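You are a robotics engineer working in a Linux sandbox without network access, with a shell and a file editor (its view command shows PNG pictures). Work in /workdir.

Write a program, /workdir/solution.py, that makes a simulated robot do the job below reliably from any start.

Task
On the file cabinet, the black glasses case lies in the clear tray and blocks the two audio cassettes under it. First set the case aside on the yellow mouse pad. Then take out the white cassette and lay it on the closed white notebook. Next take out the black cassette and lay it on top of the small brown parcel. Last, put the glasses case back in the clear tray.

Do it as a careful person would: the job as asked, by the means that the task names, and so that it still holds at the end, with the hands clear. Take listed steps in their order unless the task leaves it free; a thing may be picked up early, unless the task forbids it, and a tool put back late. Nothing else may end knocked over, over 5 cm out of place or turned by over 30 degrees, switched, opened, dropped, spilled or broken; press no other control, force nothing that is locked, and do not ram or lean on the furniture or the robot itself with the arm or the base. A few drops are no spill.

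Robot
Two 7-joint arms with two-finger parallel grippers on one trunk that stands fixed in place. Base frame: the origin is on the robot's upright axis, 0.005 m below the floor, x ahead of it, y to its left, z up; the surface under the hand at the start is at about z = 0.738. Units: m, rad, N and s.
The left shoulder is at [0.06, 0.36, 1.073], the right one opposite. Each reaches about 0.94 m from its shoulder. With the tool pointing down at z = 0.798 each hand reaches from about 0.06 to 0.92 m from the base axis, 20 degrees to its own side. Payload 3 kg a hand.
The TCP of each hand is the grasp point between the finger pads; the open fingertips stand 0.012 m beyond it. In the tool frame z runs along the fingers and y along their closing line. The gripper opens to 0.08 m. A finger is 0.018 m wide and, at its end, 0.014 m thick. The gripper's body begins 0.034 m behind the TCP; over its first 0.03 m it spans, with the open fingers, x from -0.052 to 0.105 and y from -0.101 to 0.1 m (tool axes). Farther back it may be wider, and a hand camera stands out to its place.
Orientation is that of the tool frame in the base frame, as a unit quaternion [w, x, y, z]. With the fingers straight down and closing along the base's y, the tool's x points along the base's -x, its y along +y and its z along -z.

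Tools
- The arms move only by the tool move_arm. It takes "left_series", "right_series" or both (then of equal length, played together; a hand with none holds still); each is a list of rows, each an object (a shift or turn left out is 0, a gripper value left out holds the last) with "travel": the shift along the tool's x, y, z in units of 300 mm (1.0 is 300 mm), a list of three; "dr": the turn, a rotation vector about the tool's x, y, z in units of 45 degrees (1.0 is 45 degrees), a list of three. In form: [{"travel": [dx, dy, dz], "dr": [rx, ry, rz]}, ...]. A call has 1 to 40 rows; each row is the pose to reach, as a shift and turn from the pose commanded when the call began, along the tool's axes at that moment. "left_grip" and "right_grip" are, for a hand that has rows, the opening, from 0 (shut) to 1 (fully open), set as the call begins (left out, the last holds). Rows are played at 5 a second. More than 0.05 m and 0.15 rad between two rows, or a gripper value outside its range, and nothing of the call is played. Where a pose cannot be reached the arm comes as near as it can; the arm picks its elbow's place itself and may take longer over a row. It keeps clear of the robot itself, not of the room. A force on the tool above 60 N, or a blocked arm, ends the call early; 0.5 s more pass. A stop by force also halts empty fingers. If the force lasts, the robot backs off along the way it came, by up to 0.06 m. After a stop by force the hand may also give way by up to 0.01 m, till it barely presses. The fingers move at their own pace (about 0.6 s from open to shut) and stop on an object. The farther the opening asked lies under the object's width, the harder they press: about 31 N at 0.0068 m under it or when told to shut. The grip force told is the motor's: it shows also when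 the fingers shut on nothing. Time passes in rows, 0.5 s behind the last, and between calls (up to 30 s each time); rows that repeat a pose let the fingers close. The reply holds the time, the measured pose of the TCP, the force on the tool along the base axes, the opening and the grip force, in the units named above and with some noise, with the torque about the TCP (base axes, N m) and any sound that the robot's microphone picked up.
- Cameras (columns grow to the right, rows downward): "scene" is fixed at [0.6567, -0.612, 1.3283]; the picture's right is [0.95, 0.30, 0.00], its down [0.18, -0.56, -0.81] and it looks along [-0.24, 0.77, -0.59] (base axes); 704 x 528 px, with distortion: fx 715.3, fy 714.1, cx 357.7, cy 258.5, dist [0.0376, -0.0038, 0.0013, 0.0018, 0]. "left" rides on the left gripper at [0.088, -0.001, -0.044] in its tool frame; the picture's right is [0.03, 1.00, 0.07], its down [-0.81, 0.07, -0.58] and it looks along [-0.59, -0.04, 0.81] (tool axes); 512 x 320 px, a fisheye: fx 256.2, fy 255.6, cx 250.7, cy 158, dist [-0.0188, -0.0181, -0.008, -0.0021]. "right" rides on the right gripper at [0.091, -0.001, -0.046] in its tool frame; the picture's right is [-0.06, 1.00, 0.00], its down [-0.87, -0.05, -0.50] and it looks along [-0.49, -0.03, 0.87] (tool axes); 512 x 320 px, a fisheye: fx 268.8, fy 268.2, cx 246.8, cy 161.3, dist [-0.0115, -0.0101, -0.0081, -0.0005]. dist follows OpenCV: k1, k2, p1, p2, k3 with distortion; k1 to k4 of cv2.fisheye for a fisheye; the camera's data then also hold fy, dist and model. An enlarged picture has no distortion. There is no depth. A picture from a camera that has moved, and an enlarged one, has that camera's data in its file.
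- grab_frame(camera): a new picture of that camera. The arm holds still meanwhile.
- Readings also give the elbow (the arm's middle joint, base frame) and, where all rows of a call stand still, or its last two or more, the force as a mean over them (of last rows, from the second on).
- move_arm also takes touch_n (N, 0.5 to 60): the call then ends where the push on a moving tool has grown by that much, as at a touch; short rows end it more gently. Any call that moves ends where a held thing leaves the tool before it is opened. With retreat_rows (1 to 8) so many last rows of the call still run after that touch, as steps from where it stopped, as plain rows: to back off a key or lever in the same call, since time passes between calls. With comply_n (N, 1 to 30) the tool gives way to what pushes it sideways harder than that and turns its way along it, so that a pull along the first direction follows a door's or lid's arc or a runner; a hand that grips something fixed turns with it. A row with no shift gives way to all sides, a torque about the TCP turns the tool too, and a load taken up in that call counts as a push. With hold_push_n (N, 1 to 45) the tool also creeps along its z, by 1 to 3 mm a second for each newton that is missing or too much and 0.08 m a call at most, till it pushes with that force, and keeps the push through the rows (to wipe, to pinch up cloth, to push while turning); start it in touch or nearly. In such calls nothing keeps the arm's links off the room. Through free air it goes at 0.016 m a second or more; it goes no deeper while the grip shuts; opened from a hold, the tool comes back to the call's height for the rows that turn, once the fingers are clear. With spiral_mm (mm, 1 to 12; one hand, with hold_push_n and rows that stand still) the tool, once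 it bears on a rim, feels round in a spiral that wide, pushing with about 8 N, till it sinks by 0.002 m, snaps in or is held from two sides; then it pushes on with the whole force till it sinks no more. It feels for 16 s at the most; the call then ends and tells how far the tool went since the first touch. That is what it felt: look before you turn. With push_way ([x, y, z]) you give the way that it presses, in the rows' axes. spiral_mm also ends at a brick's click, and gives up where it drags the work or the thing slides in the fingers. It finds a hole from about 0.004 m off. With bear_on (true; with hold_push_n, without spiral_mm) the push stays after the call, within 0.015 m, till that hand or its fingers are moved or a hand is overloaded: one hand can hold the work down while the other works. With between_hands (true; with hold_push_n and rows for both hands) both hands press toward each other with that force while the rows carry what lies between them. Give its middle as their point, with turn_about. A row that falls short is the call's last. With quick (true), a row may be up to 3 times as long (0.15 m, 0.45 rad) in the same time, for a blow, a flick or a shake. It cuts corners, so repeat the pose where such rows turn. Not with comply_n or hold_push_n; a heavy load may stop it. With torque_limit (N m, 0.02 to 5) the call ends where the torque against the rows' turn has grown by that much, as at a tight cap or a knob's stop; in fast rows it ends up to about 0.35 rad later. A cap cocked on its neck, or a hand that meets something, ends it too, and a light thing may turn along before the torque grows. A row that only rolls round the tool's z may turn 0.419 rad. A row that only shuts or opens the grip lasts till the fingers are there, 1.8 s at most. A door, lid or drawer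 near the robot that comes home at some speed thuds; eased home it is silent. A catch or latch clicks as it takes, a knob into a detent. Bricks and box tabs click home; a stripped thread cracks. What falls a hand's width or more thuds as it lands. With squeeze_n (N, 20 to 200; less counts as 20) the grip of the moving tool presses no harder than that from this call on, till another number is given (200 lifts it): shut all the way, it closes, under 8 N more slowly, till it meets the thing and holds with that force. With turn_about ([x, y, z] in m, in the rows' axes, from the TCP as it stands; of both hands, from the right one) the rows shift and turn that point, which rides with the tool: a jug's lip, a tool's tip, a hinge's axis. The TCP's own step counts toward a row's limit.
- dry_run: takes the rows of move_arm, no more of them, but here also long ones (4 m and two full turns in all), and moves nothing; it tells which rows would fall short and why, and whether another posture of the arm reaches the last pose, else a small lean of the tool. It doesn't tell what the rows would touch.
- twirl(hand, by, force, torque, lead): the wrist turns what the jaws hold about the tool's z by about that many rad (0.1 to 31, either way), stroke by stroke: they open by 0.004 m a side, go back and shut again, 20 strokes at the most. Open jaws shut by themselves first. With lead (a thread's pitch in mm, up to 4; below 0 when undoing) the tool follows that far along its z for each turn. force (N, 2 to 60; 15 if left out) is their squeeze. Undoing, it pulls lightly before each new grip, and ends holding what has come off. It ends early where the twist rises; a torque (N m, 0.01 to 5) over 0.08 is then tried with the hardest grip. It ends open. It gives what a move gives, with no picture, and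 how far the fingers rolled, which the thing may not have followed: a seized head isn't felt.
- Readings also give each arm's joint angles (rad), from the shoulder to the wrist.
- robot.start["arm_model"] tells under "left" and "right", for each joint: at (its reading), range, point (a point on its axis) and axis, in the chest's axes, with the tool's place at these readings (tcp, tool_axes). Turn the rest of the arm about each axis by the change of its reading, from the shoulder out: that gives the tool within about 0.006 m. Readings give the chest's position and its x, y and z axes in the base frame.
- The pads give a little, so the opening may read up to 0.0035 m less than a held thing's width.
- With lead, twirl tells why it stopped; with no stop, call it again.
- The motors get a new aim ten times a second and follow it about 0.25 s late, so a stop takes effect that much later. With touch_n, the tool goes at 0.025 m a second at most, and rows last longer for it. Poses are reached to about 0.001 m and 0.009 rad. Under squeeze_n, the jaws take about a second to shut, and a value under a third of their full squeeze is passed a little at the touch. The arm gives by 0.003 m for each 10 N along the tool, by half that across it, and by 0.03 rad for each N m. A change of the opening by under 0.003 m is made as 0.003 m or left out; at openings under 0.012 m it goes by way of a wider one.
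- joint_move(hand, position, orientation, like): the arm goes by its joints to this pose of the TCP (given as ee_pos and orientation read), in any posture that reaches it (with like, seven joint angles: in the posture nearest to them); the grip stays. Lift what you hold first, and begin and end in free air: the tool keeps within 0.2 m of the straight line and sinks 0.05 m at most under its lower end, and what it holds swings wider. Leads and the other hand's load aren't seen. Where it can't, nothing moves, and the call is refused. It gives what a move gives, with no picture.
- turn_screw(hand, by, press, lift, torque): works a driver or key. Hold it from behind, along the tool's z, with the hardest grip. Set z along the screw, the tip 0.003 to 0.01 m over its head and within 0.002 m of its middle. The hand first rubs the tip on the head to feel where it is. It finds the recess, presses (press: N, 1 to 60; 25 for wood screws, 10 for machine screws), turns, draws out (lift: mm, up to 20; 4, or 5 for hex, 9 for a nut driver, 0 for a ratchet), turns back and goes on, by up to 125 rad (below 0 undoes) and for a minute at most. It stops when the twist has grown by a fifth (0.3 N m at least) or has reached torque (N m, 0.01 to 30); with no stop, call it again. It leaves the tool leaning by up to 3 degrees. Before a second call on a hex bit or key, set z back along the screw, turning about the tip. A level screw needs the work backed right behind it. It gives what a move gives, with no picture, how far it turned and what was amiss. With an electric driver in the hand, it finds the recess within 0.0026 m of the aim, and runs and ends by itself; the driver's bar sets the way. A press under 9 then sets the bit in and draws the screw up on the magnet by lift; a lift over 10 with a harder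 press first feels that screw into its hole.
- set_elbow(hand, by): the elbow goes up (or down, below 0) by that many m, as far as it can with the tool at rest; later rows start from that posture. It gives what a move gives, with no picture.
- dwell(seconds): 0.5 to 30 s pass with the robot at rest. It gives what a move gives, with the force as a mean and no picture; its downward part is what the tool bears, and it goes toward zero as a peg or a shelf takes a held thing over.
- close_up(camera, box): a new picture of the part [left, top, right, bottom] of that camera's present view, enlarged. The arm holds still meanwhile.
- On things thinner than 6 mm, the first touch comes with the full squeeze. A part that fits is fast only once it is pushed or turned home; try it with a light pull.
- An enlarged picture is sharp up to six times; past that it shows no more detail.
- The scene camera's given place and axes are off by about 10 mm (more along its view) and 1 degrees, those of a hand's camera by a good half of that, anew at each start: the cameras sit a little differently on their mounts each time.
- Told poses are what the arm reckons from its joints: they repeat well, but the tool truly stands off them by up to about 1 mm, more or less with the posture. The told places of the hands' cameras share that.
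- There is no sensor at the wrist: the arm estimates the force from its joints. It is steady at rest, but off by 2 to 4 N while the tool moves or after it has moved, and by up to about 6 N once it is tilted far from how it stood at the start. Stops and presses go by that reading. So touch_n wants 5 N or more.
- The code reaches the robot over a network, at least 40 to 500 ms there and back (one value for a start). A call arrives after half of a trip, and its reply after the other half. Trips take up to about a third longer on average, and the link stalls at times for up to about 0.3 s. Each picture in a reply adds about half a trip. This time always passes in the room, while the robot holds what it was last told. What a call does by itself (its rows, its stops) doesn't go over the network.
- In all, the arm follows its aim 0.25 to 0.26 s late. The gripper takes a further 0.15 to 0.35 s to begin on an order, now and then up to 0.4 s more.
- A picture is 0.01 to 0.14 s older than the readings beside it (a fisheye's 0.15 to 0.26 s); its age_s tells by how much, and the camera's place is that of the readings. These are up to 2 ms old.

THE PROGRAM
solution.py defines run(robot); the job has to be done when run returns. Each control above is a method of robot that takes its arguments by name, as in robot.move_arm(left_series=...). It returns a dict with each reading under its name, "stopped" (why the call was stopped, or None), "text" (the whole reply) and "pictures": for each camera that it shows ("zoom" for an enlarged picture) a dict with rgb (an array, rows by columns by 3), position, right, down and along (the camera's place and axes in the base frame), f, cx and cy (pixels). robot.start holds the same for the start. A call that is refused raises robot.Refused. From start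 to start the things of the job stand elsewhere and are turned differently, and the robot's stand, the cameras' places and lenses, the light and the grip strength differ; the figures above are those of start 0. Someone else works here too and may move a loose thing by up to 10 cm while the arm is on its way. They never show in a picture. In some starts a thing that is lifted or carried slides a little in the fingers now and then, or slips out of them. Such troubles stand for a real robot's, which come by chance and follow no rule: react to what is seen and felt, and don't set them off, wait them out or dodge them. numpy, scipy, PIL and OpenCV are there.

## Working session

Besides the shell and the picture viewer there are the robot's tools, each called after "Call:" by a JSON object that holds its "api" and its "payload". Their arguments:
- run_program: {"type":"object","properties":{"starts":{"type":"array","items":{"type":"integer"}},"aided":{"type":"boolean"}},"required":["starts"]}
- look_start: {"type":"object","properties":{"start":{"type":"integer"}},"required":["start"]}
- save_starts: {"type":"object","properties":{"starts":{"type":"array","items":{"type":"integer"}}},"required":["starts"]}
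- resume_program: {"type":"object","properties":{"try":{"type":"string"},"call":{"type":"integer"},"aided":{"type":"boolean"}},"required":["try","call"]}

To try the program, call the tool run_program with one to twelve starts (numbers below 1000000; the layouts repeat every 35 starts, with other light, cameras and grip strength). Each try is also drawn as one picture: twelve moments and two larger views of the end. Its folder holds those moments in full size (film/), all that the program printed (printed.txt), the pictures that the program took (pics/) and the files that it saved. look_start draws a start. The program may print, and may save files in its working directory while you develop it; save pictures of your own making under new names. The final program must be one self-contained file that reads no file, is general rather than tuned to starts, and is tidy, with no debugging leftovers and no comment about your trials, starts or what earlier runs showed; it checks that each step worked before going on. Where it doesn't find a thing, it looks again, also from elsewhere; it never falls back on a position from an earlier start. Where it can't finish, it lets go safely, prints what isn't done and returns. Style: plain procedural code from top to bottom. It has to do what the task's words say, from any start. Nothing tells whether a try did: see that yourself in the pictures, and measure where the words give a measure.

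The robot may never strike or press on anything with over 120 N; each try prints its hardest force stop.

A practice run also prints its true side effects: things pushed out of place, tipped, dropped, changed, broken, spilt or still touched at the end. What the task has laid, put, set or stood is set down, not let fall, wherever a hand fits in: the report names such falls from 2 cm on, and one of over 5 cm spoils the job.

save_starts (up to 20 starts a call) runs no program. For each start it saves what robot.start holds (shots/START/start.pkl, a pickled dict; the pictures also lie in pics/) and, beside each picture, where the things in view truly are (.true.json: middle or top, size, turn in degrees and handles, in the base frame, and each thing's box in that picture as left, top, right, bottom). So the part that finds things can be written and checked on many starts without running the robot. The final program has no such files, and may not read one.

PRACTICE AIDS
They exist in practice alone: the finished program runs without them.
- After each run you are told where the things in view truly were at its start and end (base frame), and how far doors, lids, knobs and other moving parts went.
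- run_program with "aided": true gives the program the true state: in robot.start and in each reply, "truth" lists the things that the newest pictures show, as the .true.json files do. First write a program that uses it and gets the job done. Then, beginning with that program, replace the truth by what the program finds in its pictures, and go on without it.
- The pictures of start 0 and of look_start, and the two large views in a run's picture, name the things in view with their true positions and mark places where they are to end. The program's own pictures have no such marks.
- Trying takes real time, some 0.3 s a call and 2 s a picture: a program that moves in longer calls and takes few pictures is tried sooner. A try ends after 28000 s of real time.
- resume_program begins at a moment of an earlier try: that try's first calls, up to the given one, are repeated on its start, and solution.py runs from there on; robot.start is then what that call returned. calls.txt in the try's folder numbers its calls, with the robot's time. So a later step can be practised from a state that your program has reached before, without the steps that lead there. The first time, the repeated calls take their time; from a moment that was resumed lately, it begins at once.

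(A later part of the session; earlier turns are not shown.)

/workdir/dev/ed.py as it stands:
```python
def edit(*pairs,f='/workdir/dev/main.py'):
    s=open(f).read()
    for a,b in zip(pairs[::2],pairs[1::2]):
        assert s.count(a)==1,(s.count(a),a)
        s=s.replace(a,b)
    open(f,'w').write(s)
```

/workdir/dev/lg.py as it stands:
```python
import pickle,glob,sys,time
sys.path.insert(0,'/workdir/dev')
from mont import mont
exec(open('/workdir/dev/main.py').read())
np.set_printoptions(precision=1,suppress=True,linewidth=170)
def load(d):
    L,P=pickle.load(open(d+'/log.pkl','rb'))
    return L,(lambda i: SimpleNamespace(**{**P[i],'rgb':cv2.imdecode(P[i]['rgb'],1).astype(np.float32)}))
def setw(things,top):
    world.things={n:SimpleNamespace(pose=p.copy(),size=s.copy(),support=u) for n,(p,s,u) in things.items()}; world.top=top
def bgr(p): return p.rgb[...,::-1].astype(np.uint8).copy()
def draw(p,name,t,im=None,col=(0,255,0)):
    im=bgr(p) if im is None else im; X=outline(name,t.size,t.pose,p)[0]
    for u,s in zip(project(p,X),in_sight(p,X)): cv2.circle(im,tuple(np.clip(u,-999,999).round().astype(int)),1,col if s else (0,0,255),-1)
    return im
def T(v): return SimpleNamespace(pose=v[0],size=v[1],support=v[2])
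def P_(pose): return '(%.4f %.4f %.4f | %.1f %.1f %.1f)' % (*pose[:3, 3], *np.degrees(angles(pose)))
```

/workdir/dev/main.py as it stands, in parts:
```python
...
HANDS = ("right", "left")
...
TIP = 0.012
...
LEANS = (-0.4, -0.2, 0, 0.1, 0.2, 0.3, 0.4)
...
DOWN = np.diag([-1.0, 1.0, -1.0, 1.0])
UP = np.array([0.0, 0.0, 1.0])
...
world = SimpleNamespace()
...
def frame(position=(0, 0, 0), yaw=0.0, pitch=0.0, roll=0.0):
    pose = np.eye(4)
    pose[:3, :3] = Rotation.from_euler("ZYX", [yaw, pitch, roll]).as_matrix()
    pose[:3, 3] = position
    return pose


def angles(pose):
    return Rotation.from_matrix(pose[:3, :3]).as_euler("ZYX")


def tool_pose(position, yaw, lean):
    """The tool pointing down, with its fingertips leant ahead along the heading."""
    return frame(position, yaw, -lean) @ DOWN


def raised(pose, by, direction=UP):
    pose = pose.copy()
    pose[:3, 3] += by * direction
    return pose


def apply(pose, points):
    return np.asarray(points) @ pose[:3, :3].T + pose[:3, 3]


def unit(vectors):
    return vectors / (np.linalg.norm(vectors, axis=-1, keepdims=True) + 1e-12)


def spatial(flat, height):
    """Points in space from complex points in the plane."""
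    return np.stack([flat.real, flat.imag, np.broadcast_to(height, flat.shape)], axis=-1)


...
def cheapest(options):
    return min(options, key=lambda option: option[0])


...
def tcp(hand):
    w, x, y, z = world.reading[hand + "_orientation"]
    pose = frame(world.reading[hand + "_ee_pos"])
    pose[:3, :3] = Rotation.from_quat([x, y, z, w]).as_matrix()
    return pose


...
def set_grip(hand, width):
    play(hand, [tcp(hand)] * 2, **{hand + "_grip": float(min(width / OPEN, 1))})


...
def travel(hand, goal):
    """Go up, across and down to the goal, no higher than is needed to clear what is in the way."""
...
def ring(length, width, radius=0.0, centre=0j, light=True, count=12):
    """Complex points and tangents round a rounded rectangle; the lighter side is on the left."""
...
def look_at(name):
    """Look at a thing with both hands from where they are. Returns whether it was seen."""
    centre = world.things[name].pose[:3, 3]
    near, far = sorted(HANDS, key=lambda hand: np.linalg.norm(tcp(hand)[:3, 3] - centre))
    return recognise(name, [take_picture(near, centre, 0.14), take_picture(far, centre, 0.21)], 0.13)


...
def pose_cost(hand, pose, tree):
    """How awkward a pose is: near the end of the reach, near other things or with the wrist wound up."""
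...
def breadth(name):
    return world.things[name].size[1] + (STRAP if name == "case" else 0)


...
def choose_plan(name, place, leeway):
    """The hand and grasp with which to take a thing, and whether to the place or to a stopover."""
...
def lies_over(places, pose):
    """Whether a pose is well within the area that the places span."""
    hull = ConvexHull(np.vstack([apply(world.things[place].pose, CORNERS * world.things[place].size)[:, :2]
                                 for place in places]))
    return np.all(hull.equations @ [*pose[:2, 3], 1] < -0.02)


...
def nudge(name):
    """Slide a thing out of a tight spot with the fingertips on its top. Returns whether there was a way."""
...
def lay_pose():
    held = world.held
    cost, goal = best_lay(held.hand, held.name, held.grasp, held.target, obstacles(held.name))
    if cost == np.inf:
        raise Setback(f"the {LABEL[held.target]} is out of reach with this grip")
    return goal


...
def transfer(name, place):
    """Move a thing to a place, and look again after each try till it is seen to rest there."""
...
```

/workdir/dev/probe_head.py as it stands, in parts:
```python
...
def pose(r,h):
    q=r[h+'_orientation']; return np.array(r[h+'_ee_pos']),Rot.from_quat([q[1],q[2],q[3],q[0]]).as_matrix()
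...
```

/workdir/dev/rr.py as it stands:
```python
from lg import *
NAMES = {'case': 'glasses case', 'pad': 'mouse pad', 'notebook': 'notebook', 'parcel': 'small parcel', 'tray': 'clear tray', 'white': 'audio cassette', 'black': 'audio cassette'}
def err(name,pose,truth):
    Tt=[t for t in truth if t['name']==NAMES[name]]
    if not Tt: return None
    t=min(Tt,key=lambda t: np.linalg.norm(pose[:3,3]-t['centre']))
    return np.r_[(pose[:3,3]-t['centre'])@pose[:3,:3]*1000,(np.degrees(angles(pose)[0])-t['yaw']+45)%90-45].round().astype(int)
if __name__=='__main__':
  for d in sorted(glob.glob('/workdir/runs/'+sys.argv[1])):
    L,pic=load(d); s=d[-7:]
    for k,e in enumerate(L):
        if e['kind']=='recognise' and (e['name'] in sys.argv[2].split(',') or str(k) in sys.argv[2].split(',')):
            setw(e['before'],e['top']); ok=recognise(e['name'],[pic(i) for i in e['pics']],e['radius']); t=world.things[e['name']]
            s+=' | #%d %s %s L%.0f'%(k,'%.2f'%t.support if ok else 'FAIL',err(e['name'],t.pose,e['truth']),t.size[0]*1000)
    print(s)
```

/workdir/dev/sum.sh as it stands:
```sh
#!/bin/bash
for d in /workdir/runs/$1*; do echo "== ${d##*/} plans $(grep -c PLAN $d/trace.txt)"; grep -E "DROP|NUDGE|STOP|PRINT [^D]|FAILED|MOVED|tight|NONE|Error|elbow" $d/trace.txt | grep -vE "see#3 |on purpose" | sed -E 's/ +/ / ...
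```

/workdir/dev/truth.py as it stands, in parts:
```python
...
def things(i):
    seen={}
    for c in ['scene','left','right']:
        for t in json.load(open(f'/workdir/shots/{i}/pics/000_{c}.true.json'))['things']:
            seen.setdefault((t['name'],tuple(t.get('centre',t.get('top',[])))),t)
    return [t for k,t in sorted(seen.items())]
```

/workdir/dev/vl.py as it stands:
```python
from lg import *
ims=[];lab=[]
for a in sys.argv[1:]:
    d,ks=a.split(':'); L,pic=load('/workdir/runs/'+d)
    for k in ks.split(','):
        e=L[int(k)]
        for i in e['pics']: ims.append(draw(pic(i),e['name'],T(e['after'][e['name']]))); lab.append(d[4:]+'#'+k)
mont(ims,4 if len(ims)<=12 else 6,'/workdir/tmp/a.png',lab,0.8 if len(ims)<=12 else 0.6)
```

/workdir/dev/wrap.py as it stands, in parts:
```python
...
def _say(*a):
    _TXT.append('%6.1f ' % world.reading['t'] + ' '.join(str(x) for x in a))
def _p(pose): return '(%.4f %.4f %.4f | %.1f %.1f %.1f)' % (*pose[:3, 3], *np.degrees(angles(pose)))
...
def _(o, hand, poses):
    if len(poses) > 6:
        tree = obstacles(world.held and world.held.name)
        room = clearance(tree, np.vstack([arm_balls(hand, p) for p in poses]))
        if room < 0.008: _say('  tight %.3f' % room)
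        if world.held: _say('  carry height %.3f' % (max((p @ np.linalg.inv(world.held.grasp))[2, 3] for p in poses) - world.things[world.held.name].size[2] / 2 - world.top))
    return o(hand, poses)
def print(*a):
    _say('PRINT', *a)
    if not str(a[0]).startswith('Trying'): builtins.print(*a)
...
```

Call:
{"api": "run_program", "payload": {"starts": [42,44,47,50,51], "aided": true}}

```text
start 42: the program ran to its end; ended at 823 s after 553 calls; force stops 0; side effects: none; picture: runs/017_start42/film.png
truly, at the start (base frame, m): glasses case middle [0.754, -0.06, 0.777], turned -131.0 degrees; mouse pad middle [0.508, -0.086, 0.731], turned -41.0 degrees; audio cassette middle [0.755, -0.06, 0.753], turned -131.0 degrees; notebook middle [0.556, 0.066, 0.736], turned -135.0 degrees; audio cassette middle [0.755, -0.06, 0.742], turned -131.0 degrees; small parcel middle [0.659, 0.201, 0.759], turned -60.0 degrees; clear tray middle [0.753, -0.064, 0.752], turned -41.0 degrees; supplement bottle middle [0.701, 0.359, 0.782], turned 174.0 degrees; writing pad middle [0.732, -0.107, 0.731], turned -41.0 degrees
truly, at the end (base frame, m): glasses case middle [0.749, -0.067, 0.755], turned 54.0 degrees; mouse pad middle [0.508, -0.087, 0.731], turned -41.0 degrees; audio cassette middle [0.552, 0.066, 0.747], turned -43.0 degrees; notebook middle [0.553, 0.069, 0.736], turned -134.0 degrees; audio cassette middle [0.659, 0.201, 0.795], turned -59.0 degrees; small parcel middle [0.659, 0.201, 0.759], turned -60.0 degrees; clear tray middle [0.756, -0.07, 0.752], turned -37.0 degrees; fabric bundle middle [0.268, 0.723, 1.152], turned -43.0 degrees; fabric bundle middle [0.268, 0.725, 1.132], turned -39.0 degrees; fabric bundle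 middle [0.267, 0.725, 1.112], turned -41.0 degrees
Done: the cassettes lie on the notebook and the parcel, and the glasses case is back in the tray.

start 44: the program ran to its end; ended at 872 s after 485 calls; force stops 0; side effects: none; picture: runs/017_start44/film.png
truly, at the start (base frame, m): glasses case middle [0.755, -0.026, 0.778], turned -137.0 degrees; mouse pad middle [0.507, -0.024, 0.729], turned -47.0 degrees; audio cassette middle [0.755, -0.026, 0.753], turned -137.0 degrees; notebook middle [0.576, 0.127, 0.734], turned -125.0 degrees; audio cassette middle [0.755, -0.026, 0.742], turned -137.0 degrees; small parcel middle [0.799, 0.196, 0.758], turned 0.0 degrees; clear tray middle [0.756, -0.025, 0.752], turned -47.0 degrees; supplement bottle middle [0.633, 0.305, 0.781], turned 92.0 degrees; supplement bottle middle [0.713, 0.373, 0.775], turned 110.0 degrees; writing pad middle [0.727, -0.07, 0.73], turned -47.0 degrees
truly, at the end (base frame, m): glasses case middle [0.746, -0.021, 0.756], turned -138.0 degrees; mouse pad middle [0.508, -0.023, 0.729], turned -47.0 degrees; audio cassette middle [0.575, 0.125, 0.746], turned 144.0 degrees; notebook middle [0.576, 0.127, 0.734], turned -125.0 degrees; audio cassette middle [0.799, 0.196, 0.793], turned 180.0 degrees; small parcel middle [0.799, 0.196, 0.758], turned 0.0 degrees; clear tray middle [0.742, -0.018, 0.752], turned -47.0 degrees; fabric bundle middle [0.313, 0.763, 1.151], turned -49.0 degrees; fabric bundle middle [0.313, 0.765, 1.131], turned -46.0 degrees; fabric bundle middle [0.312, 0.765, 1.111], turned -47.0 degrees
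Done: the cassettes lie on the notebook and the parcel, and the glasses case is back in the tray.

start 47: the program ran to its end; ended at 948 s after 572 calls; force stops 0; side effects: none; picture: runs/017_start47/film.png
truly, at the start (base frame, m): glasses case middle [0.788, -0.056, 0.783], turned -130.0 degrees; mouse pad middle [0.542, -0.086, 0.737], turned -40.0 degrees; audio cassette middle [0.788, -0.056, 0.759], turned -130.0 degrees; notebook middle [0.604, 0.083, 0.742], turned -121.0 degrees; audio cassette middle [0.788, -0.056, 0.748], turned -130.0 degrees; small parcel middle [0.702, 0.216, 0.765], turned -41.0 degrees; clear tray middle [0.786, -0.059, 0.758], turned -40.0 degrees; writing pad middle [0.766, -0.103, 0.737], turned -40.0 degrees
truly, at the end (base frame, m): glasses case middle [0.813, -0.092, 0.762], turned -139.0 degrees; mouse pad middle [0.542, -0.086, 0.737], turned -40.0 degrees; audio cassette middle [0.602, 0.081, 0.753], turned 149.0 degrees; notebook middle [0.603, 0.084, 0.742], turned -121.0 degrees; audio cassette middle [0.701, 0.216, 0.801], turned 139.0 degrees; small parcel middle [0.702, 0.216, 0.765], turned -41.0 degrees; clear tray middle [0.813, -0.089, 0.758], turned -50.0 degrees; fabric bundle middle [0.287, 0.718, 1.158], turned -41.0 degrees; fabric bundle middle [0.287, 0.72, 1.138], turned -38.0 degrees; fabric bundle middle [0.286, 0.72, 1.118], turned -40.0 degrees
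Done: the cassettes lie on the notebook and the parcel, and the glasses case is back in the tray.

start 50: the program ran to its end; ended at 725 s after 320 calls; force stops 0; side effects: clear tray tipped; clear tray on the floor; statement pad on the floor; cassette on the floor; cassette on the floor; statement pad was pushed out of place; picture: runs/017_start50/film.png
truly, at the start (base frame, m): glasses case middle [0.752, -0.175, 0.787], turned -140.0 degrees; mouse pad middle [0.505, -0.163, 0.74], turned -50.0 degrees; audio cassette middle [0.752, -0.175, 0.763], turned -140.0 degrees; notebook middle [0.593, -0.014, 0.745], turned -134.0 degrees; audio cassette middle [0.752, -0.175, 0.752], turned -140.0 degrees; small parcel middle [0.72, 0.112, 0.768], turned -52.0 degrees; clear tray middle [0.751, -0.177, 0.762], turned -50.0 degrees; writing pad middle [0.723, -0.218, 0.74], turned -50.0 degrees; paperback middle [0.935, 0.058, 0.822], turned -91.0 degrees
truly, at the end (base frame, m): glasses case middle [0.5, -0.167, 0.761], turned 129.0 degrees; mouse pad middle [0.505, -0.163, 0.74], turned -50.0 degrees; audio cassette middle [0.997, -0.392, 0.015], turned -159.0 degrees; notebook middle [0.593, -0.013, 0.745], turned -134.0 degrees; audio cassette middle [1.027, -0.367, 0.023], turned -164.0 degrees; small parcel middle [0.72, 0.112, 0.768], turned -52.0 degrees; clear tray middle [0.946, -0.39, 0.036], turned 119.0 degrees; fabric bundle middle [0.393, 0.674, 1.161], turned -51.0 degrees; fabric bundle middle [0.393, 0.676, 1.141], turned -48.0 degrees; fabric bundle middle [0.393, 0.676, 1.121], turned -50.0 degrees
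Stopped: the white cassette is nowhere to be seen.
Not done: white cassette to the notebook; black cassette to the parcel; glasses case to the tray

start 51: the program ran to its end; ended at 460 s after 299 calls; force stops 0; side effects: glasses case was dropped, not set down; glasses case was let fall 6 cm into its place; audio cassette was let fall 2 cm into its place; picture: runs/017_start51/film.png
truly, at the start (base frame, m): glasses case middle [0.868, -0.103, 0.786], turned -138.0 degrees; mouse pad middle [0.57, -0.109, 0.737], turned 6.0 degrees; audio cassette middle [0.869, -0.103, 0.76], turned -138.0 degrees; notebook middle [0.707, 0.048, 0.742], turned -135.0 degrees; audio cassette middle [0.869, -0.103, 0.749], turned -138.0 degrees; small parcel middle [0.818, 0.206, 0.766], turned -17.0 degrees; clear tray middle [0.869, -0.102, 0.76], turned -48.0 degrees; supplement bottle middle [0.69, -0.308, 0.789], turned 65.0 degrees; writing pad middle [0.84, -0.146, 0.738], turned -48.0 degrees; supplement bottle middle [0.926, 0.086, 0.789], turned -138.0 degrees
truly, at the end (base frame, m): glasses case middle [0.57, -0.115, 0.759], turned -174.0 degrees; mouse pad middle [0.57, -0.109, 0.737], turned 6.0 degrees; audio cassette middle [0.837, -0.073, 0.761], turned -136.0 degrees; notebook middle [0.707, 0.048, 0.742], turned -135.0 degrees; audio cassette middle [0.886, -0.114, 0.75], turned -136.0 degrees; small parcel middle [0.818, 0.206, 0.766], turned -17.0 degrees; clear tray middle [0.863, -0.092, 0.76], turned -46.0 degrees; fabric bundle middle [0.424, 0.68, 1.159], turned -50.0 degrees; fabric bundle middle [0.424, 0.682, 1.139], turned -47.0 degrees; fabric bundle middle [0.424, 0.682, 1.119], turned -48.0 degrees
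Stopped: the white cassette could not be brought to the notebook.
Not done: white cassette to the notebook; black cassette to the parcel; glasses case to the tray
```

```bash
cd /workdir/dev && ./sum.sh 017 70 | grep -v "NONE"
```

```text
== 017_start42 plans 19
 150.8 DROP case call 96
 154.2 see#15 case 0.95 (0.6033 -0.0890 0.7512 | -142.2 -3.4 0.0) MOVED 0.062 ERR [0 0 1] yaw -0 tilt 9
 255.7 DROP white call 167
 259.5 see#31 white 0.99 (0.6393 0.0112 0.7477 | -130.5 -0.2 -0.0) MOVED 0.057 ERR [0 0 1] yaw -1 tilt 0
 290.2 DROP white call 190
 293.6 see#36 white 0.98 (0.6619 -0.0056 0.7434 | -130.6 0.3 -13.2) MOVED 0.061 ERR [0 0 0] yaw 0 tilt 13
 293.6 NUDGE 8 (-0.0116 -0.0435 0.0000 | 0.0 0.0 0.0) 1.0s
 322.5 see#40 white 0.99 (0.6366 0.0314 0.7482 | -130.7 0.2 -0.3) MOVED 0.045 ERR [-1 0 1] yaw 0 tilt 0
 343.9  white cassette again: the left arm fell short
 460.9 DROP black call 297
 464.7 see#61 black 0.89 (0.6996 0.0878 0.7428 | -130.9 -8.7 -0.5) MOVED 0.080 ERR [0 1 1] yaw 0 tilt 8
 489.6 DROP black call 317
 492.8 see#66 black 0.98 (0.7146 0.0451 0.7424 | -133.0 -1.0 -11.9) MOVED 0.079 ERR [0 0 2] yaw 0 tilt 12
 492.8 NUDGE 8 (-0.0156 -0.0156 0.0000 | 28.6 0.0 0.0) 5.0s
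 527.0 see#70 black 0.99 (0.7125 0.0663 0.7423 | -106.3 -0.4 -12.7) MOVED 0.021 ERR [0 0 0] yaw -0 tilt 13
 541.7  black cassette again: the fingers did not get round the black cassette
 571.5 DROP black call 367
 574.7 see#80 black 0.98 (0.6965 0.0124 0.7353 | -129.0 0.5 0.3) MOVED 0.092 ERR [-1 0 0] yaw -0 tilt 0
 574.7 NUDGE 8 (-0.0580 -0.0155 0.0000 | 28.6 0.0 0.0) 2.1s
 610.2 see#84 black 0.99 (0.7213 0.0575 0.7358 | -112.3 -0.7 0.0) MOVED 0.051 ERR [0 0 1] yaw -0 tilt 0
 629.9  black cassette again: the fingers did not get round the black cassette
 645.0  black cassette again: the fingers did not get round the black cassette
 669.2  black cassette again: the fingers did not get round the black cassette
 773.5 DROP case call 505
 777.4 see#115 case 0.98 (0.7162 -0.1000 0.7740 | -37.0 19.4 0.0) MOVED 0.049 ERR [0 0 1] yaw -0 tilt 25
== 017_start44 plans 15
 186.2 DROP case call 96
 190.6 see#15 case 0.95 (0.7509 -0.0181 0.7795 | -138.0 -0.1 0.0) MOVED 0.029 ERR [ 0 -1 2] yaw -0 tilt 15
 218.5  glasses case again: the fingers did not get round the glasses case
 243.3  glasses case again: the fingers did not get round the glasses case
 370.9 DROP white call 200
 375.3 see#41 white 0.98 (0.6313 0.0773 0.7476 | -137.4 -0.7 -0.4) MOVED 0.055 ERR [ 0 -1 2] yaw -0 tilt 0
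 411.3 DROP white call 222
 415.6 see#46 white 0.98 (0.6446 0.0629 0.7479 | -137.5 -0.9 -0.1) MOVED 0.055 ERR [1 1 2] yaw -1 tilt 0
 441.2 DROP white call 242
 445.5 see#51 white 0.98 (0.6426 0.0668 0.7475 | -137.7 -0.7 -0.2) MOVED 0.055 ERR [0 0 1] yaw 0 tilt 0
 564.1 DROP black call 312
 568.2 see#67 black 0.96 (0.7617 0.0178 0.7417 | -134.6 -0.6 0.7) MOVED 0.077 ERR [0 0 0] yaw -1 tilt 0
 568.2 NUDGE 8 (0.0318 0.0318 0.0000 | -0.0 0.0 0.0) 2.0s
 606.4 see#71 black 0.98 (0.7604 -0.0260 0.7430 | -134.8 -1.4 -0.8) MOVED 0.044 ERR [ 0 -1 1] yaw -1 tilt 0
 641.2 DROP black call 346
 645.3 see#76 black 0.97 (0.7470 -0.0288 0.7414 | -134.5 -0.4 1.0) MOVED 0.077 ERR [ 0 0 -1] yaw -1 tilt 0
 679.4 DROP black call 368
 684.6 see#81 black 0.97 (0.7495 -0.0165 0.7411 | -131.2 -0.0 0.3) MOVED 0.077 ERR [-1 0 -1] yaw -0 tilt 0
 684.6 see#83 tray 0.82 (0.7427 -0.0168 0.7511 | 42.7 0.0 0.0) MOVED 0.018 ERR [ 1 0 -1] yaw -0 tilt 0
 802.9 DROP case call 436
 807.5 see#97 case 0.94 (0.5391 -0.0357 0.7523 | 120.8 -0.4 0.0) MOVED 0.057 ERR [0 0 1] yaw -0 tilt 0
== 017_start47 plans 23
 154.7 DROP case call 95
 158.5 see#15 case 0.97 (0.6259 -0.0788 0.7589 | -136.0 2.0 0.0) MOVED 0.056 ERR [-1 0 1] yaw -1 tilt 3
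 253.1 DROP white call 165
 256.6 see#31 white 0.99 (0.7294 -0.0038 0.7627 | -129.9 -0.3 50.1) MOVED 0.049 ERR [ 0 -1 -1] yaw 0 tilt 50
 256.6 NUDGE 2 (-0.0002 -0.0350 0.0000 | -0.0 0.0 0.0) 0.0s
 285.5 NUDGE 2 (-0.0002 -0.0350 0.0000 | 0.0 0.0 0.0) 0.0s
 305.7 NUDGE 2 (-0.0002 -0.0350 0.0000 | 0.0 0.0 0.0) 0.0s
 325.5 NUDGE 2 (-0.0002 -0.0350 0.0000 | 0.0 0.0 0.0) 0.0s
 346.0 NUDGE 2 (-0.0002 -0.0350 0.0000 | -0.0 0.0 0.0) 0.0s
 365.5 see#51 white 0.98 (0.7270 -0.0034 0.7428 | -132.5 0.1 3.9) MOVED 0.018 ERR [0 0 0] yaw 1 tilt 4
 365.5 NUDGE 8 (-0.0773 -0.0207 0.0000 | 28.6 0.0 0.0) 2.8s
 396.2 see#55 white 0.98 (0.7658 0.0671 0.7415 | -115.1 -0.6 2.9) MOVED 0.081 ERR [ 0 1 -2] yaw -0 tilt 3
 419.9 DROP white call 259
 423.4 see#60 white 0.99 (0.7211 0.0071 0.7383 | -127.8 0.3 -0.3) MOVED 0.074 ERR [-2 0 -3] yaw 0 tilt 0
 423.4 NUDGE 8 (-0.0800 0.0000 0.0000 | 28.6 0.0 0.0) 4.8s
 458.2 see#64 white 0.98 (0.7650 0.0543 0.7397 | -118.7 -0.1 0.1) MOVED 0.064 ERR [ 0 1 -1] yaw 0 tilt 0
 458.2 see#66 tray 0.74 (0.8042 -0.0721 0.7598 | 42.7 0.0 0.0) MOVED 0.010 ERR [1 1 2] yaw 1 tilt 0
 483.2 DROP white call 293
 486.7 see#69 white 0.99 (0.7226 -0.0071 0.7421 | -150.6 0.5 2.6) MOVED 0.072 ERR [ 1 1 -1] yaw 0 tilt 3
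 486.7 NUDGE 8 (-0.0043 -0.0025 0.0000 | -57.3 0.0 0.0) 8.2s
 518.2 see#73 white 0.99 (0.7225 -0.0193 0.7426 | -164.1 0.9 2.8) MOVED 0.012 ERR [ 1 1 -1] yaw -0 tilt 3
 518.2 see#75 tray 0.77 (0.8113 -0.0875 0.7598 | 40.7 0.0 0.0) MOVED 0.014 ERR [-1 1 2] yaw 1 tilt 0
 613.4 DROP black call 369
 617.0 see#87 black 0.98 (0.8047 -0.0721 0.7477 | -140.3 -0.6 -0.0) MOVED 0.087 ERR [0 0 0] yaw -0 tilt 0
 617.0 NUDGE 8 (0.0260 0.0150 0.0000 | -28.6 0.0 0.0) 1.8s
 642.2 see#91 black 0.99 (0.7941 -0.0989 0.7481 | -162.5 -0.6 0.1) MOVED 0.029 ERR [0 0 0] yaw -1 tilt 0
 664.5 DROP black call 403
 667.8 see#96 black 0.99 (0.7628 -0.0019 0.7435 | -136.3 -0.5 5.3) MOVED 0.084 ERR [ 0 0 -1] yaw -0 tilt 5
 667.8 NUDGE 8 (0.0000 -0.0220 0.0000 | 57.3 0.0 0.0) 20.9s
 718.6 NUDGE 8 (-0.0318 -0.0318 0.0000 | 28.6 0.0 0.0) 32.6s
 771.9 see#104 black 0.98 (0.7682 0.0363 0.7418 | -123.0 -0.4 4.0) MOVED 0.036 ERR [ 0 1 -1] yaw -0 tilt 3
 794.9 DROP black call 449
 799.2 see#109 black 0.98 (0.7424 0.0802 0.7460 | -122.4 -0.2 -11.0) MOVED 0.081 ERR [-1 0 -2] yaw -0 tilt 12
 892.7 DROP case call 521
 897.5 see#125 case 0.96 (0.5482 -0.0918 0.7568 | 140.4 -0.3 0.0) MOVED 0.058 ERR [-1 0 0] yaw 0 tilt 0
== 017_start50 plans 12
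 68.1 elbow [-0.157, 0.243, 0.517] None
 180.7 DROP case call 99
 185.0 see#15 case 0.95 (0.5880 -0.1743 0.7612 | -159.4 -0.2 0.0) MOVED 0.058 ERR [0 0 0] yaw -0 tilt 0
 299.5 DROP white call 168
 303.9 see#31 white 0.99 (0.7357 -0.1656 0.7627 | -141.1 -0.5 -0.5) MOVED 0.067 ERR [0 0 0] yaw -0 tilt 0
 303.9 NUDGE 8 (0.0039 0.0145 0.0000 | -0.0 0.0 0.0) 1.2s
 329.1 see#35 white 0.99 (0.7407 -0.1789 0.7625 | -141.0 -0.2 -0.3) MOVED 0.014 ERR [ 0 0 -1] yaw 0 tilt 0
 329.1 see#37 tray 0.76 (0.7594 -0.1862 0.7625 | 41.2 0.0 0.0) MOVED 0.012 ERR [3 1 1] yaw 0 tilt 0
 329.1 NUDGE 8 (-0.0039 0.0145 0.0000 | 0.0 0.0 0.0) 1.1s
 353.7 see#39 white 0.99 (0.7517 -0.1876 0.7627 | -140.4 -0.4 -0.4) MOVED 0.014 ERR [ 0 -1 0] yaw -0 tilt 0
 353.7 see#41 tray 0.78 (0.7694 -0.1962 0.7625 | 40.7 0.0 0.0) MOVED 0.014 ERR [1 0 1] yaw -0 tilt 0
 353.7 NUDGE 8 (-0.0075 0.0130 0.0000 | 0.0 0.0 0.0) 1.2s
 378.2 see#43 white 0.99 (0.7648 -0.1920 0.7626 | -140.8 -0.2 -0.3) MOVED 0.014 ERR [0 0 0] yaw 0 tilt 0
 378.2 see#45 tray 0.77 (0.7833 -0.1977 0.7625 | 40.6 0.0 0.0) MOVED 0.014 ERR [3 2 1] yaw -0 tilt 0
 378.2 NUDGE 8 (-0.0075 0.0130 0.0000 | -0.0 0.0 0.0) 1.2s
 402.6 see#47 white 0.99 (0.7794 -0.1958 0.7626 | -140.8 -0.2 -0.3) MOVED 0.015 ERR [0 0 0] yaw 0 tilt 0
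 402.6 see#49 tray 0.75 (0.7956 -0.2034 0.7625 | 40.5 0.0 0.0) MOVED 0.014 ERR [0 1 1] yaw -0 tilt 0
 402.6 NUDGE 8 (-0.0075 0.0130 0.0000 | 0.0 0.0 0.0) 1.4s
 426.4 see#51 white 0.99 (0.7928 -0.2008 0.7624 | -140.7 -0.2 -0.3) MOVED 0.014 ERR [ 0 0 -1] yaw 0 tilt 0
 426.4 see#53 tray 0.73 (0.8087 -0.2075 0.7625 | 40.4 0.0 0.0) MOVED 0.014 ERR [0 1 1] yaw 0 tilt 0
 426.4 NUDGE 8 (0.0000 0.0100 0.0000 | -0.0 0.0 0.0) 1.5s
 449.1 NUDGE 8 (-0.0026 0.0097 0.0000 | 0.0 0.0 0.0) 1.0s
 471.6 NUDGE 8 (-0.0026 0.0097 0.0000 | -0.0 0.0 0.0) 1.0s
 493.7 NUDGE 8 (-0.0050 0.0087 0.0000 | 0.0 0.0 0.0) 1.0s
 515.9 see#67 white FAILED (0.8114 -0.2204 0.7627 | -139.7 -0.3 -0.2) ERR [ 73 -254 738] yaw 24 tilt 175
 526.3 see#68 white FAILED (0.8114 -0.2204 0.7627 | -139.7 -0.3 -0.2) ERR [ 73 -254 738] yaw 24 tilt 175
 539.2 see#69 white FAILED (0.8114 -0.2204 0.7627 | -139.7 -0.3 -0.2) ERR [ 73 -254 738] yaw 24 tilt 175
 552.6 elbow [0.106, 0.398, 0.557] None
 557.8 elbow [0.386, 0.316, 0.51] None
 559.0 see#70 white FAILED (0.8114 -0.2204 0.7627 | -139.7 -0.3 -0.2) ERR [ 73 -254 738] yaw 24 tilt 175
 593.0 elbow [0.133, 0.396, 0.527] None
 600.1 see#71 white FAILED (0.8114 -0.2204 0.7627 | -139.7 -0.3 -0.2) ERR [ 73 -254 738] yaw 24 tilt 175
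 644.7 see#72 white FAILED (0.8114 -0.2204 0.7627 | -139.7 -0.3 -0.2) ERR [ 73 -254 738] yaw 24 tilt 175
 685.3 see#73 white FAILED (0.8114 -0.2204 0.7627 | -139.7 -0.3 -0.2) ERR [ 73 -254 738] yaw 24 tilt 175
 685.3 PRINT Stopped: the white cassette is nowhere to be seen.
 685.3 PRINT Not done: white cassette to the notebook; black cassette to the parcel; glasses case to the tray
== 017_start51 plans 14
 144.4 DROP case call 91
 147.7 see#15 case 0.97 (0.6191 -0.1071 0.7599 | -138.9 -0.6 0.0) MOVED 0.056 ERR [ 1 -1 1] yaw 0 tilt 0
 232.4 DROP white call 159
 235.8 see#31 white 0.97 (0.8281 -0.0663 0.7763 | -138.2 -0.1 -52.3) MOVED 0.034 ERR [0 1 0] yaw -0 tilt 52
 235.8 NUDGE 2 (-0.0000 0.0350 0.0000 | -0.0 0.0 0.0) 0.0s
 260.3 see#35 white 0.92 (0.8358 -0.0742 0.7599 | -136.3 -0.2 -21.8) MOVED 0.020 ERR [ 0 0 -1] yaw -0 tilt 21
 260.3 see#37 tray 0.74 (0.8632 -0.0920 0.7593 | 43.6 0.0 0.0) MOVED 0.011 ERR [ 0 0 -1] yaw -0 tilt 0
 260.3 NUDGE 2 (-0.0003 0.0350 0.0000 | -0.0 0.0 0.0) 0.0s
 280.7 NUDGE 2 (-0.0001 0.0350 0.0000 | -0.0 0.0 0.0) 0.0s
 299.4 NUDGE 2 (-0.0005 0.0350 0.0000 | 0.0 0.0 0.0) 0.0s
 318.1 NUDGE 2 (-0.0005 0.0350 0.0000 | 0.0 0.0 0.0) 0.0s
 338.5 NUDGE 2 (-0.0004 0.0350 0.0000 | 0.0 0.0 0.0) 0.0s
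 356.9 NUDGE 2 (-0.0006 0.0350 0.0000 | 0.0 0.0 0.0) 0.0s
 376.1 NUDGE 2 (-0.0001 0.0350 0.0000 | 0.0 0.0 0.0) 0.0s
 394.3 NUDGE 2 (-0.0004 0.0350 0.0000 | -0.0 0.0 0.0) 0.0s
 412.8 NUDGE 2 (-0.0001 0.0350 0.0000 | 0.0 0.0 0.0) 0.0s
 433.3 NUDGE 2 (-0.0002 0.0350 0.0000 | 0.0 0.0 0.0) 0.0s
 451.6 PRINT Stopped: the white cassette could not be brought to the notebook.
 451.6 PRINT Not done: white cassette to the notebook; black cassette to the parcel; glasses case to the tray
```

```bash
cd /workdir/runs; awk '$1>322 && $1<372 || $1>610 && $1<700' 017_start42/trace.txt | grep -v "notebook 0\|tray 0\|parcel 0" | cut -c1-170; echo; awk '$1>190 && $1<275' 017_start44/trace.txt | grep -v "pad [01]\|tray 0"| cut -c1-170; grep PLAN 017_start50/trace.txt | sed -n 4p;  grep PLAN 017_start51/trace.txt | sed -n 4p; grep NONE 017_start47/trace.txt | head -1; grep -n "DROP" 016_start51/trace.txt
```

```text
 322.5   see#40 white 0.99 (0.6366 0.0314 0.7482 | -130.7 0.2 -0.3) L 0.100 MOVED 0.045 ERR [-1  0  1] yaw 0 tilt 0
 322.5 PLAN#43 white notebook left call 212 (0.0000 0.0000 0.0095 | 180.0 0.0 0.0) cost 0.16 0.01 room 0.019 0.015 finger 0.0039 0.3s
 328.5   see#44 white 0.99 (0.6365 0.0307 0.7479 | -130.8 -0.4 0.2) L 0.100  ERR [0 1 1] yaw 0 tilt 0
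 336.1   feel [ 0.3 -0.1  0.5] 
 338.7   feel [ 0.3  0.1 -0.3] 
 340.6   grip 0.0629 of 0.0640 force 57.9 call 221
 340.6   carry height 0.075
 343.9 PRINT Trying the white cassette again: the left arm fell short
 344.9   carry height 0.074
 354.5   feel [ 0.9 -0.3 27.9]  the force on th
 362.9   see#45 white 0.99 (0.6359 0.0323 0.7481 | -130.4 -0.6 0.2) L 0.100  ERR [0 0 1] yaw -0 tilt 0
 362.9 PLAN#48 white notebook left call 237 (0.0000 0.0000 0.0095 | 0.0 0.0 0.0) cost 0.24 0.01 room 0.020 0.016 finger 0.0032 0.3s
 610.2   see#84 black 0.99 (0.7213 0.0575 0.7358 | -112.3 -0.7 0.0) L 0.100 MOVED 0.051 ERR [0 0 1] yaw -0 tilt 0
 610.2 PLAN#87 black parcel left call 389 (0.0000 0.0000 0.0101 | 0.0 -5.7 0.0) cost 0.90 0.06 room 0.006 0.039 finger 0.0013 0.2s
 622.2   see#88 black 0.99 (0.7212 0.0578 0.7352 | -112.3 0.4 0.3) L 0.100  ERR [0 0 0] yaw -0 tilt 0
 627.4   feel [ 1.1 -1.2 32.4]  the force on th
 629.9   feel [ 0.7 -0.7 37. ]  the force on th
 629.9 PRINT Trying the black cassette again: the fingers did not get round the black cassette
 633.9   see#89 black 0.99 (0.7209 0.0583 0.7352 | -112.8 0.4 0.2) L 0.100  ERR [-1  1  0] yaw 0 tilt 0
 633.9 PLAN#92 black parcel left call 407 (-0.0100 0.0000 0.0095 | 0.0 0.0 0.0) cost 1.84 0.06 room 0.001 0.037 finger 0.0028 0.1s
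 637.6   see#93 black 0.99 (0.7209 0.0584 0.7351 | -112.8 0.6 0.2) L 0.100  ERR [-1  1  0] yaw 0 tilt 0
 642.6   feel [ 0.7 -0.8 32.5]  the force on th
 645.0   feel [ 0.4  0.1 37.4]  the force on th
 645.0 PRINT Trying the black cassette again: the fingers did not get round the black cassette
 649.2   see#94 black 0.99 (0.7203 0.0589 0.7353 | -113.6 0.4 0.2) L 0.100  ERR [0 0 0] yaw -1 tilt 0
 649.2 PLAN#97 black parcel left call 424 (-0.0150 0.0000 0.0107 | 180.0 -11.5 0.0) cost 1.19 0.07 room 0.005 0.043 finger 0.0041 0.1s
 659.1   see#98 black 0.99 (0.7201 0.0591 0.7350 | -113.6 -0.4 0.5) L 0.100  ERR [0 0 0] yaw -1 tilt 0
 666.7   feel [ 0.5 -0.3  0.2] 
 669.2   feel [0.6 0.  4.4]  the force on th
 669.2 PRINT Trying the black cassette again: the fingers did not get round the black cassette
 674.9   see#99 black 0.99 (0.7198 0.0589 0.7354 | -113.6 -0.6 0.4) L 0.100  ERR [0 0 0] yaw -1 tilt 0
 674.9 PLAN#102 black parcel left call 443 (-0.0100 0.0000 0.0107 | 0.0 11.5 0.0) cost 0.78 0.05 room 0.007 0.047 finger 0.0028 0.1s
 685.0   see#103 black 0.98 (0.7204 0.0589 0.7354 | -113.6 0.6 0.2) L 0.100  ERR [0 0 0] yaw -1 tilt 0
 692.9   feel [-0.1 -0.1  0.3] 
 695.1   feel [0.3 0.5 0.1] 
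 697.0   grip 0.0628 of 0.0640 force 58.1 call 453
 697.0   carry height 0.090

 190.6   see#15 case 0.95 (0.7509 -0.0181 0.7795 | -138.0 -0.1 0.0) L 0.161 MOVED 0.029 ERR [ 0 -1  2] yaw -0 tilt 15
 190.6 PLAN#18 case pad left call 105 (0.0100 -0.0050 0.0020 | 180.0 0.0 0.0) cost 0.14 0.00 room 0.043 0.046 finger 0.0032 0.1s
 206.0   see#19 case 0.95 (0.7524 -0.0178 0.7785 | -138.1 -0.3 0.0) L 0.164  ERR [-2  0  0] yaw -0 tilt 15
 215.3   feel [-0.1  0.1  0.2] 
 218.5   feel [-0.2 -0.4  4.4]  the force on th
 218.5 PRINT Trying the glasses case again: the fingers did not get round the glasses case
 223.6   see#20 case 0.94 (0.7531 -0.0168 0.7777 | -138.3 -1.6 0.0) L 0.165  ERR [-3  0  0] yaw -0 tilt 15
 223.6 PLAN#23 case pad left call 123 (-0.0150 -0.0050 0.0020 | 180.0 0.0 0.0) cost 0.41 0.00 room 0.041 0.047 finger 0.0019 0.1s
 230.6   see#24 case 0.94 (0.7529 -0.0171 0.7777 | -138.3 -1.7 0.0) L 0.166  ERR [-3  0  0] yaw -0 tilt 15
 239.8   feel [0.  0.6 0.9] 
 243.3   feel [-0.3  0.4  5.2]  the force on th
 243.3 PRINT Trying the glasses case again: the fingers did not get round the glasses case
 248.1   see#25 case 0.95 (0.7520 -0.0174 0.7778 | -138.2 -0.8 0.0) L 0.165  ERR [-2  0  0] yaw -0 tilt 15
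 248.1 PLAN#28 case pad right call 140 (0.0000 -0.0050 0.0020 | 180.0 0.0 0.0) cost 0.01 0.18 room 0.041 0.046 finger 0.0005 0.1s
 263.4   see#29 case 0.94 (0.7507 -0.0178 0.7795 | -138.1 -0.1 0.0) L 0.161  ERR [-1 -1  2] yaw -0 tilt 15
 272.8   feel [ 0.6  0.6 -0.2] 
 303.9 PLAN#34 NONE white call 177
 235.8 PLAN#34 NONE white call 168
 256.6 PLAN#34 NONE white call 174
18: 140.4 DROP case call 92
42: 222.3 DROP white call 160
```

```bash
cd /workdir/runs; sed -n '219,226p' 017_start42/calls.txt | cut -c1-400; cd ../dev; python - <<'E'
from rr import *
L,pic=load('/workdir/runs/017_start42')
for k in (39,43,48):
    r=L[k]['reading']; print(k,r['left_joint angles'],r['left_ee_pos'],r['right_joint angles'])
import pickle
s=pickle.load(open(glob.glob('/workdir/shots/*/start.pkl')[0],'rb'))
print([j['range'] for j in s['arm_model']['left']['joints']] if 'joints' in s['arm_model']['left'] else s['arm_model']['left'].keys())
E
```

```text
219 337.3 s move_arm
220 338.7 s move_arm
221 340.6 s move_arm
222 343.9 s move_arm
223 344.9 s move_arm
224 347.8 s move_arm
225 354.5 s move_arm
226 355.9 s move_arm
39 [0.429, 0.663, 0.134, 1.644, -0.103, 0.846, 1.463] [0.6465, 0.0039, 0.8694] [0.054, -0.96, -0.026, 2.651, 0.162, 1.281, -0.831]
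43 [0.265, 0.665, 0.278, 1.756, -0.248, 0.75, -0.115] [0.6368, 0.0316, 0.8416] [0.054, -0.96, -0.028, 2.651, 0.162, 1.281, -0.829]
48 [0.546, 0.592, -0.031, 1.759, 0.019, 0.792, 1.37] [0.6362, 0.0316, 0.8703] [0.054, -0.96, -0.028, 2.651, 0.162, 1.281, -0.829]
dict_keys(['at', 'range', 'point', 'axis', 'slides', 'tcp', 'tool_axes'])
```

```bash
cd /workdir/dev && python - <<'E'
from ed import edit
edit('''        points = np.vstack([spatial(ring(length - inset, width - inset, 0.02, count=36)[0], level)
                            for inset, level in np.linspace((0.012, height / 2), (0.03, -height / 2), 8)])
''','''        profile = [(0, height / 2), *np.linspace((0.012, height / 2), (TRAY_TAPER, -height / 2), 8)]
        points = np.vstack([spatial(ring(length - inset, width - inset, 0.02, count=36)[0], level)
                            for inset, level in profile])
''',
"TRAY_FLOOR = 0.004\nON_EDGE = np.sin(np.radians(54))\n","TRAY_FLOOR = 0.004\nTRAY_TAPER = 0.03  # how much narrower the tray's floor is than its rim\nON_EDGE = np.sin(np.radians(38))\n",
'''        prop = apply(np.linalg.inv(level), tree.data[tree.query_ball_point(level[:3, 3], 0.1)])
        return [level, level @ frame([-0.04 * np.sign(prop[prop[:, 2] > -0.03, 0].sum()), 0, 0])]
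    if normal[2] < 0.94:
        return [level, raised(level, 0.035, unit(normal * [1, 1, 0]))]
''','''        ends = [frame([shift, 0, 0]) for shift in np.linspace(-0.08, 0.08, 9)]
        costs = [len(tree.query_ball_point(apply(thing.pose @ end, [0.04 * np.sign(end[0, 3]), 0, 0.01]), 0.012))
                 - abs(end[0, 3]) for end in ends]
        return [level, level @ ends[np.argmin(costs)]]
    if normal[2] < 0.94:
        return [level, raised(level, 0.035, unit(normal * [1, 1, 0]))]
    if lies_over(["tray"], level):  # a twist between the walls centres it, even where the tray slides along
        tray = world.things["tray"]
        centred = raised(tray.pose, (level - tray.pose)[2, 3]) @ frame(yaw=np.pi * (tray.pose[:3, 0] @ level[:3, 0] < 0))
        twist = (tray.size[1] - TRAY_TAPER - breadth(name)) / thing.size[0]
        return [level, centred @ frame(yaw=np.copysign(1.2 * twist, centred[:3, 1] @ level[:3, 0])), centred]
''',
'''    options = []
    for hand, yaw, lean in product(HANDS, np.radians(np.arange(-120, 121, 15)), LEANS):
        poses = [pose @ np.linalg.inv(way[0]) @ tool_pose(spot + TIP * UP, yaw, lean) for pose in way]
        cost = abs(lean) + 5 * abs(poses[0][:3, 1] @ thing.pose[:3, upper])
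        options.append((cost + max(pose_cost(hand, pose, tree) for pose in poses), hand, poses))
    cost, hand, poses = cheapest(options)
''','''    options = []
    for hand, quarter, lean in product(HANDS, range(4), LEANS):
        touch = tool_pose(spot + TIP * UP, angles(way[0])[0] + quarter * np.pi / 2, lean)
        poses = [pose @ np.linalg.inv(way[0]) @ touch for pose in way]
        spread = 0.066 if quarter % 2 else 0.02
        cost = abs(lean) + 10 * abs(touch[:3, 1] @ thing.pose[:3, 2]) - 30 * spread
        options.append((cost + max(pose_cost(hand, pose, tree) for pose in poses), hand, poses, spread))
    cost, hand, poses, spread = cheapest(options)
''',
"    set_grip(hand, 0.024)\n","    set_grip(hand, spread)\n")
E
cat > x2.py <<'E'
RESUME=('017_start42',43)
def experiment():
    hand='left'; w=world.things['white']
    world.held=SimpleNamespace(name='white',hand=hand,grasp=np.linalg.inv(w.pose)@tcp(hand),target='notebook',origin=tcp(hand))
    g=raised(lay_pose(),0.03); print(_p(tcp(hand)@DOWN),_p(g@DOWN),world.reading['left_joint angles'])
    try: travel(hand,g)
    except Setback as e: print(e)
    print(_p(tcp(hand)@DOWN),world.reading['left_joint angles'],world.reading['text'][:300],world.reading['text'][-300:])
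E
cat main.py wrap.py x2.py > ../solution.py
```

```text
(no output)
```

Call:
{"api": "resume_program", "payload": {"try": "017_start42", "call": 221, "aided": true}}

```text
start 42: the program ran to its end; ended at 346 s after 4 calls; force stops 0; side effects: cassette is still touched; picture: runs/018_start42/film.png
truly, at the start (base frame, m): glasses case middle [0.754, -0.06, 0.777], turned -131.0 degrees; mouse pad middle [0.508, -0.086, 0.731], turned -41.0 degrees; audio cassette middle [0.755, -0.06, 0.753], turned -131.0 degrees; notebook middle [0.556, 0.066, 0.736], turned -135.0 degrees; audio cassette middle [0.755, -0.06, 0.742], turned -131.0 degrees; small parcel middle [0.659, 0.201, 0.759], turned -60.0 degrees; clear tray middle [0.753, -0.064, 0.752], turned -41.0 degrees; supplement bottle middle [0.701, 0.359, 0.782], turned 174.0 degrees; writing pad middle [0.732, -0.107, 0.731], turned -41.0 degrees
truly, at the end (base frame, m): glasses case middle [0.513, -0.082, 0.751], turned -41.0 degrees; mouse pad middle [0.508, -0.087, 0.731], turned -41.0 degrees; audio cassette middle [0.551, 0.067, 0.776], turned 136.0 degrees; notebook middle [0.554, 0.069, 0.736], turned -134.0 degrees; audio cassette middle [0.755, -0.06, 0.742], turned -131.0 degrees; small parcel middle [0.659, 0.201, 0.759], turned -60.0 degrees; clear tray middle [0.753, -0.064, 0.752], turned -40.0 degrees; writing pad middle [0.732, -0.107, 0.731], turned -41.0 degrees; file cabinet top drawer top [0.698, 0.081, 0.729], turned -131.0 degrees; supplement bottle middle [0.701, 0.359, 0.782], turned 174.0 degrees
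(0.6367 0.0308 0.7570 | 49.0 0.7 -0.1) (0.5519 0.0676 0.7866 | -44.5 0.9 -0.3) [0.539, 0.815, -0.023, 1.709, 0.049, 0.618, 1.339]
(0.5513 0.0670 0.7862 | -44.1 0.7 -0.3) [0.239, 0.583, 0.279, 2.098, -0.311, 0.517, -0.021] t: 346.2
left_ee_pos: [0.5513, 0.067, 0.7862]
left_orientation: [-0.007, 0.375, 0.927, 0.0]
left_force: [1.1, 1.4, -1.0]
left_moment: [-0.17, 0.03, -0.07]
left_gripper_width: 0.0629
left_grip_force: 58.1
left_joint angles: [0.239, 0.583, 0.279, 2.098, -0.311, 0.517, -0.021]
left_elbow: [0.2881, 0.28 right_moment: [-0.18, -0.09, -0.09]
right_gripper_width: 0.08
right_grip_force: 0.1
right_joint angles: [0.054, -0.96, -0.028, 2.651, 0.162, 1.281, -0.829]
right_elbow: [-0.1509, -0.3739, 1.322]
chest position: [0.0001, -0.0001, 1.0731]
chest axes: [[1.0, 0.0, 0.0], [0.0, 1.0, 0.0], [0.0, 0.0, 1.0]]
```

```bash
cd /workdir/dev && cat > x3.py <<'E'
RESUME=('017_start50',34)
def experiment():
    look_at('white'); look_at('tray')
    for k in range(3):
        if choose_plan('white','notebook',0.001): break
        nudge('white'); look_at('white'); look_at('tray')
        print('rel',_p(np.linalg.inv(world.things['tray'].pose)@world.things['white'].pose),_p(world.things['tray'].pose))
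    else: return
    transfer('white','notebook'); transfer('black','parcel')
E
cat main.py wrap.py x3.py > ../solution.py
```

```text
(no output)
```

Call:
{"api": "resume_program", "payload": {"try": "017_start50", "call": 177, "aided": true}}

```text
start 50: the program ran to its end; ended at 431 s after 81 calls; force stops 0; side effects: none; picture: runs/019_start50/film.png
truly, at the start (base frame, m): glasses case middle [0.752, -0.175, 0.787], turned -140.0 degrees; mouse pad middle [0.505, -0.163, 0.74], turned -50.0 degrees; audio cassette middle [0.752, -0.175, 0.763], turned -140.0 degrees; notebook middle [0.593, -0.014, 0.745], turned -134.0 degrees; audio cassette middle [0.752, -0.175, 0.752], turned -140.0 degrees; small parcel middle [0.72, 0.112, 0.768], turned -52.0 degrees; clear tray middle [0.751, -0.177, 0.762], turned -50.0 degrees; writing pad middle [0.723, -0.218, 0.74], turned -50.0 degrees; paperback middle [0.935, 0.058, 0.822], turned -91.0 degrees
truly, at the end (base frame, m): glasses case middle [0.5, -0.167, 0.761], turned 129.0 degrees; mouse pad middle [0.505, -0.163, 0.74], turned -50.0 degrees; audio cassette middle [0.591, -0.015, 0.757], turned 136.0 degrees; notebook middle [0.593, -0.013, 0.745], turned -134.0 degrees; audio cassette middle [0.721, 0.112, 0.804], turned -142.0 degrees; small parcel middle [0.72, 0.112, 0.768], turned -52.0 degrees; clear tray middle [0.754, -0.178, 0.762], turned -49.0 degrees; paperback middle [0.935, 0.058, 0.822], turned -91.0 degrees; writing pad middle [0.724, -0.218, 0.74], turned -50.0 degrees
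rel (-0.0009 0.0009 -0.0001 | -179.5 -0.1 -0.1) (0.7535 -0.1764 0.7625 | 41.0 0.0 0.0)
```

```bash
cd /workdir/dev && ./sum.sh 019; grep PLAN ../runs/019*/trace.txt | cut -c1-170
```

```text
== 019_start50 plans 4
 307.6 PLAN#2 NONE white call 4
 307.6 NUDGE 3 (-0.0053 0.0185 0.0000 | 2.5 0.0 0.0) 0.0s
 332.1 PRINT rel (-0.0009 0.0009 -0.0001 | -179.5 -0.1 -0.1) (0.7535 -0.1764 0.7625 | 41.0 0.0 0.0)
 375.4 see#15 black FAILED (0.7506 -0.1760 0.7526 | 0.0 0.0 0.0) ERR [-5 1 1] yaw -41 tilt 0
 307.6 PLAN#2 NONE white call 4
 332.1 PLAN#5 white notebook right call 15 (0.0000 0.0000 0.0095 | 180.0 0.0 0.0) cost 0.02 0.16 room 0.023 0.031 finger 0.0070 0.1s
 332.1 PLAN#9 white notebook right call 21 (0.0000 0.0000 0.0095 | 180.0 0.0 0.0) cost 0.02 0.16 room 0.023 0.031 finger 0.0069 0.1s
 388.7 PLAN#19 black parcel right call 55 (0.0100 -0.0000 0.0101 | 180.0 -5.7 0.0) cost 0.09 0.20 room 0.012 0.048 finger 0.0025 0.1s
```

```bash
cd /workdir/dev && python - <<'E'
from ed import edit
edit('''    return o(hand, poses)
def print''','''    try: return o(hand, poses)
    except Setback as e:
        if 'fell short' in str(e): _say('STOP short', len(poses), _p(tcp(hand) @ DOWN), _p(poses[-1] @ DOWN), world.reading[hand + '_joint angles'], repr(world.reading['text'].split('left_ee_pos')[0]), repr(world.reading['text'].split('chest axes')[-1][50:]))
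        raise
def print''',f='wrap.py')
E
cat > x4.py <<'E'
def experiment():
    transfer('white','notebook'); transfer('black','parcel')
E
(cat main.py wrap.py x4.py; echo "RESUME=('017_start51',34)") > ../solution.py; python vl.py 019_start50:15,16
```

```text
(no output)
```

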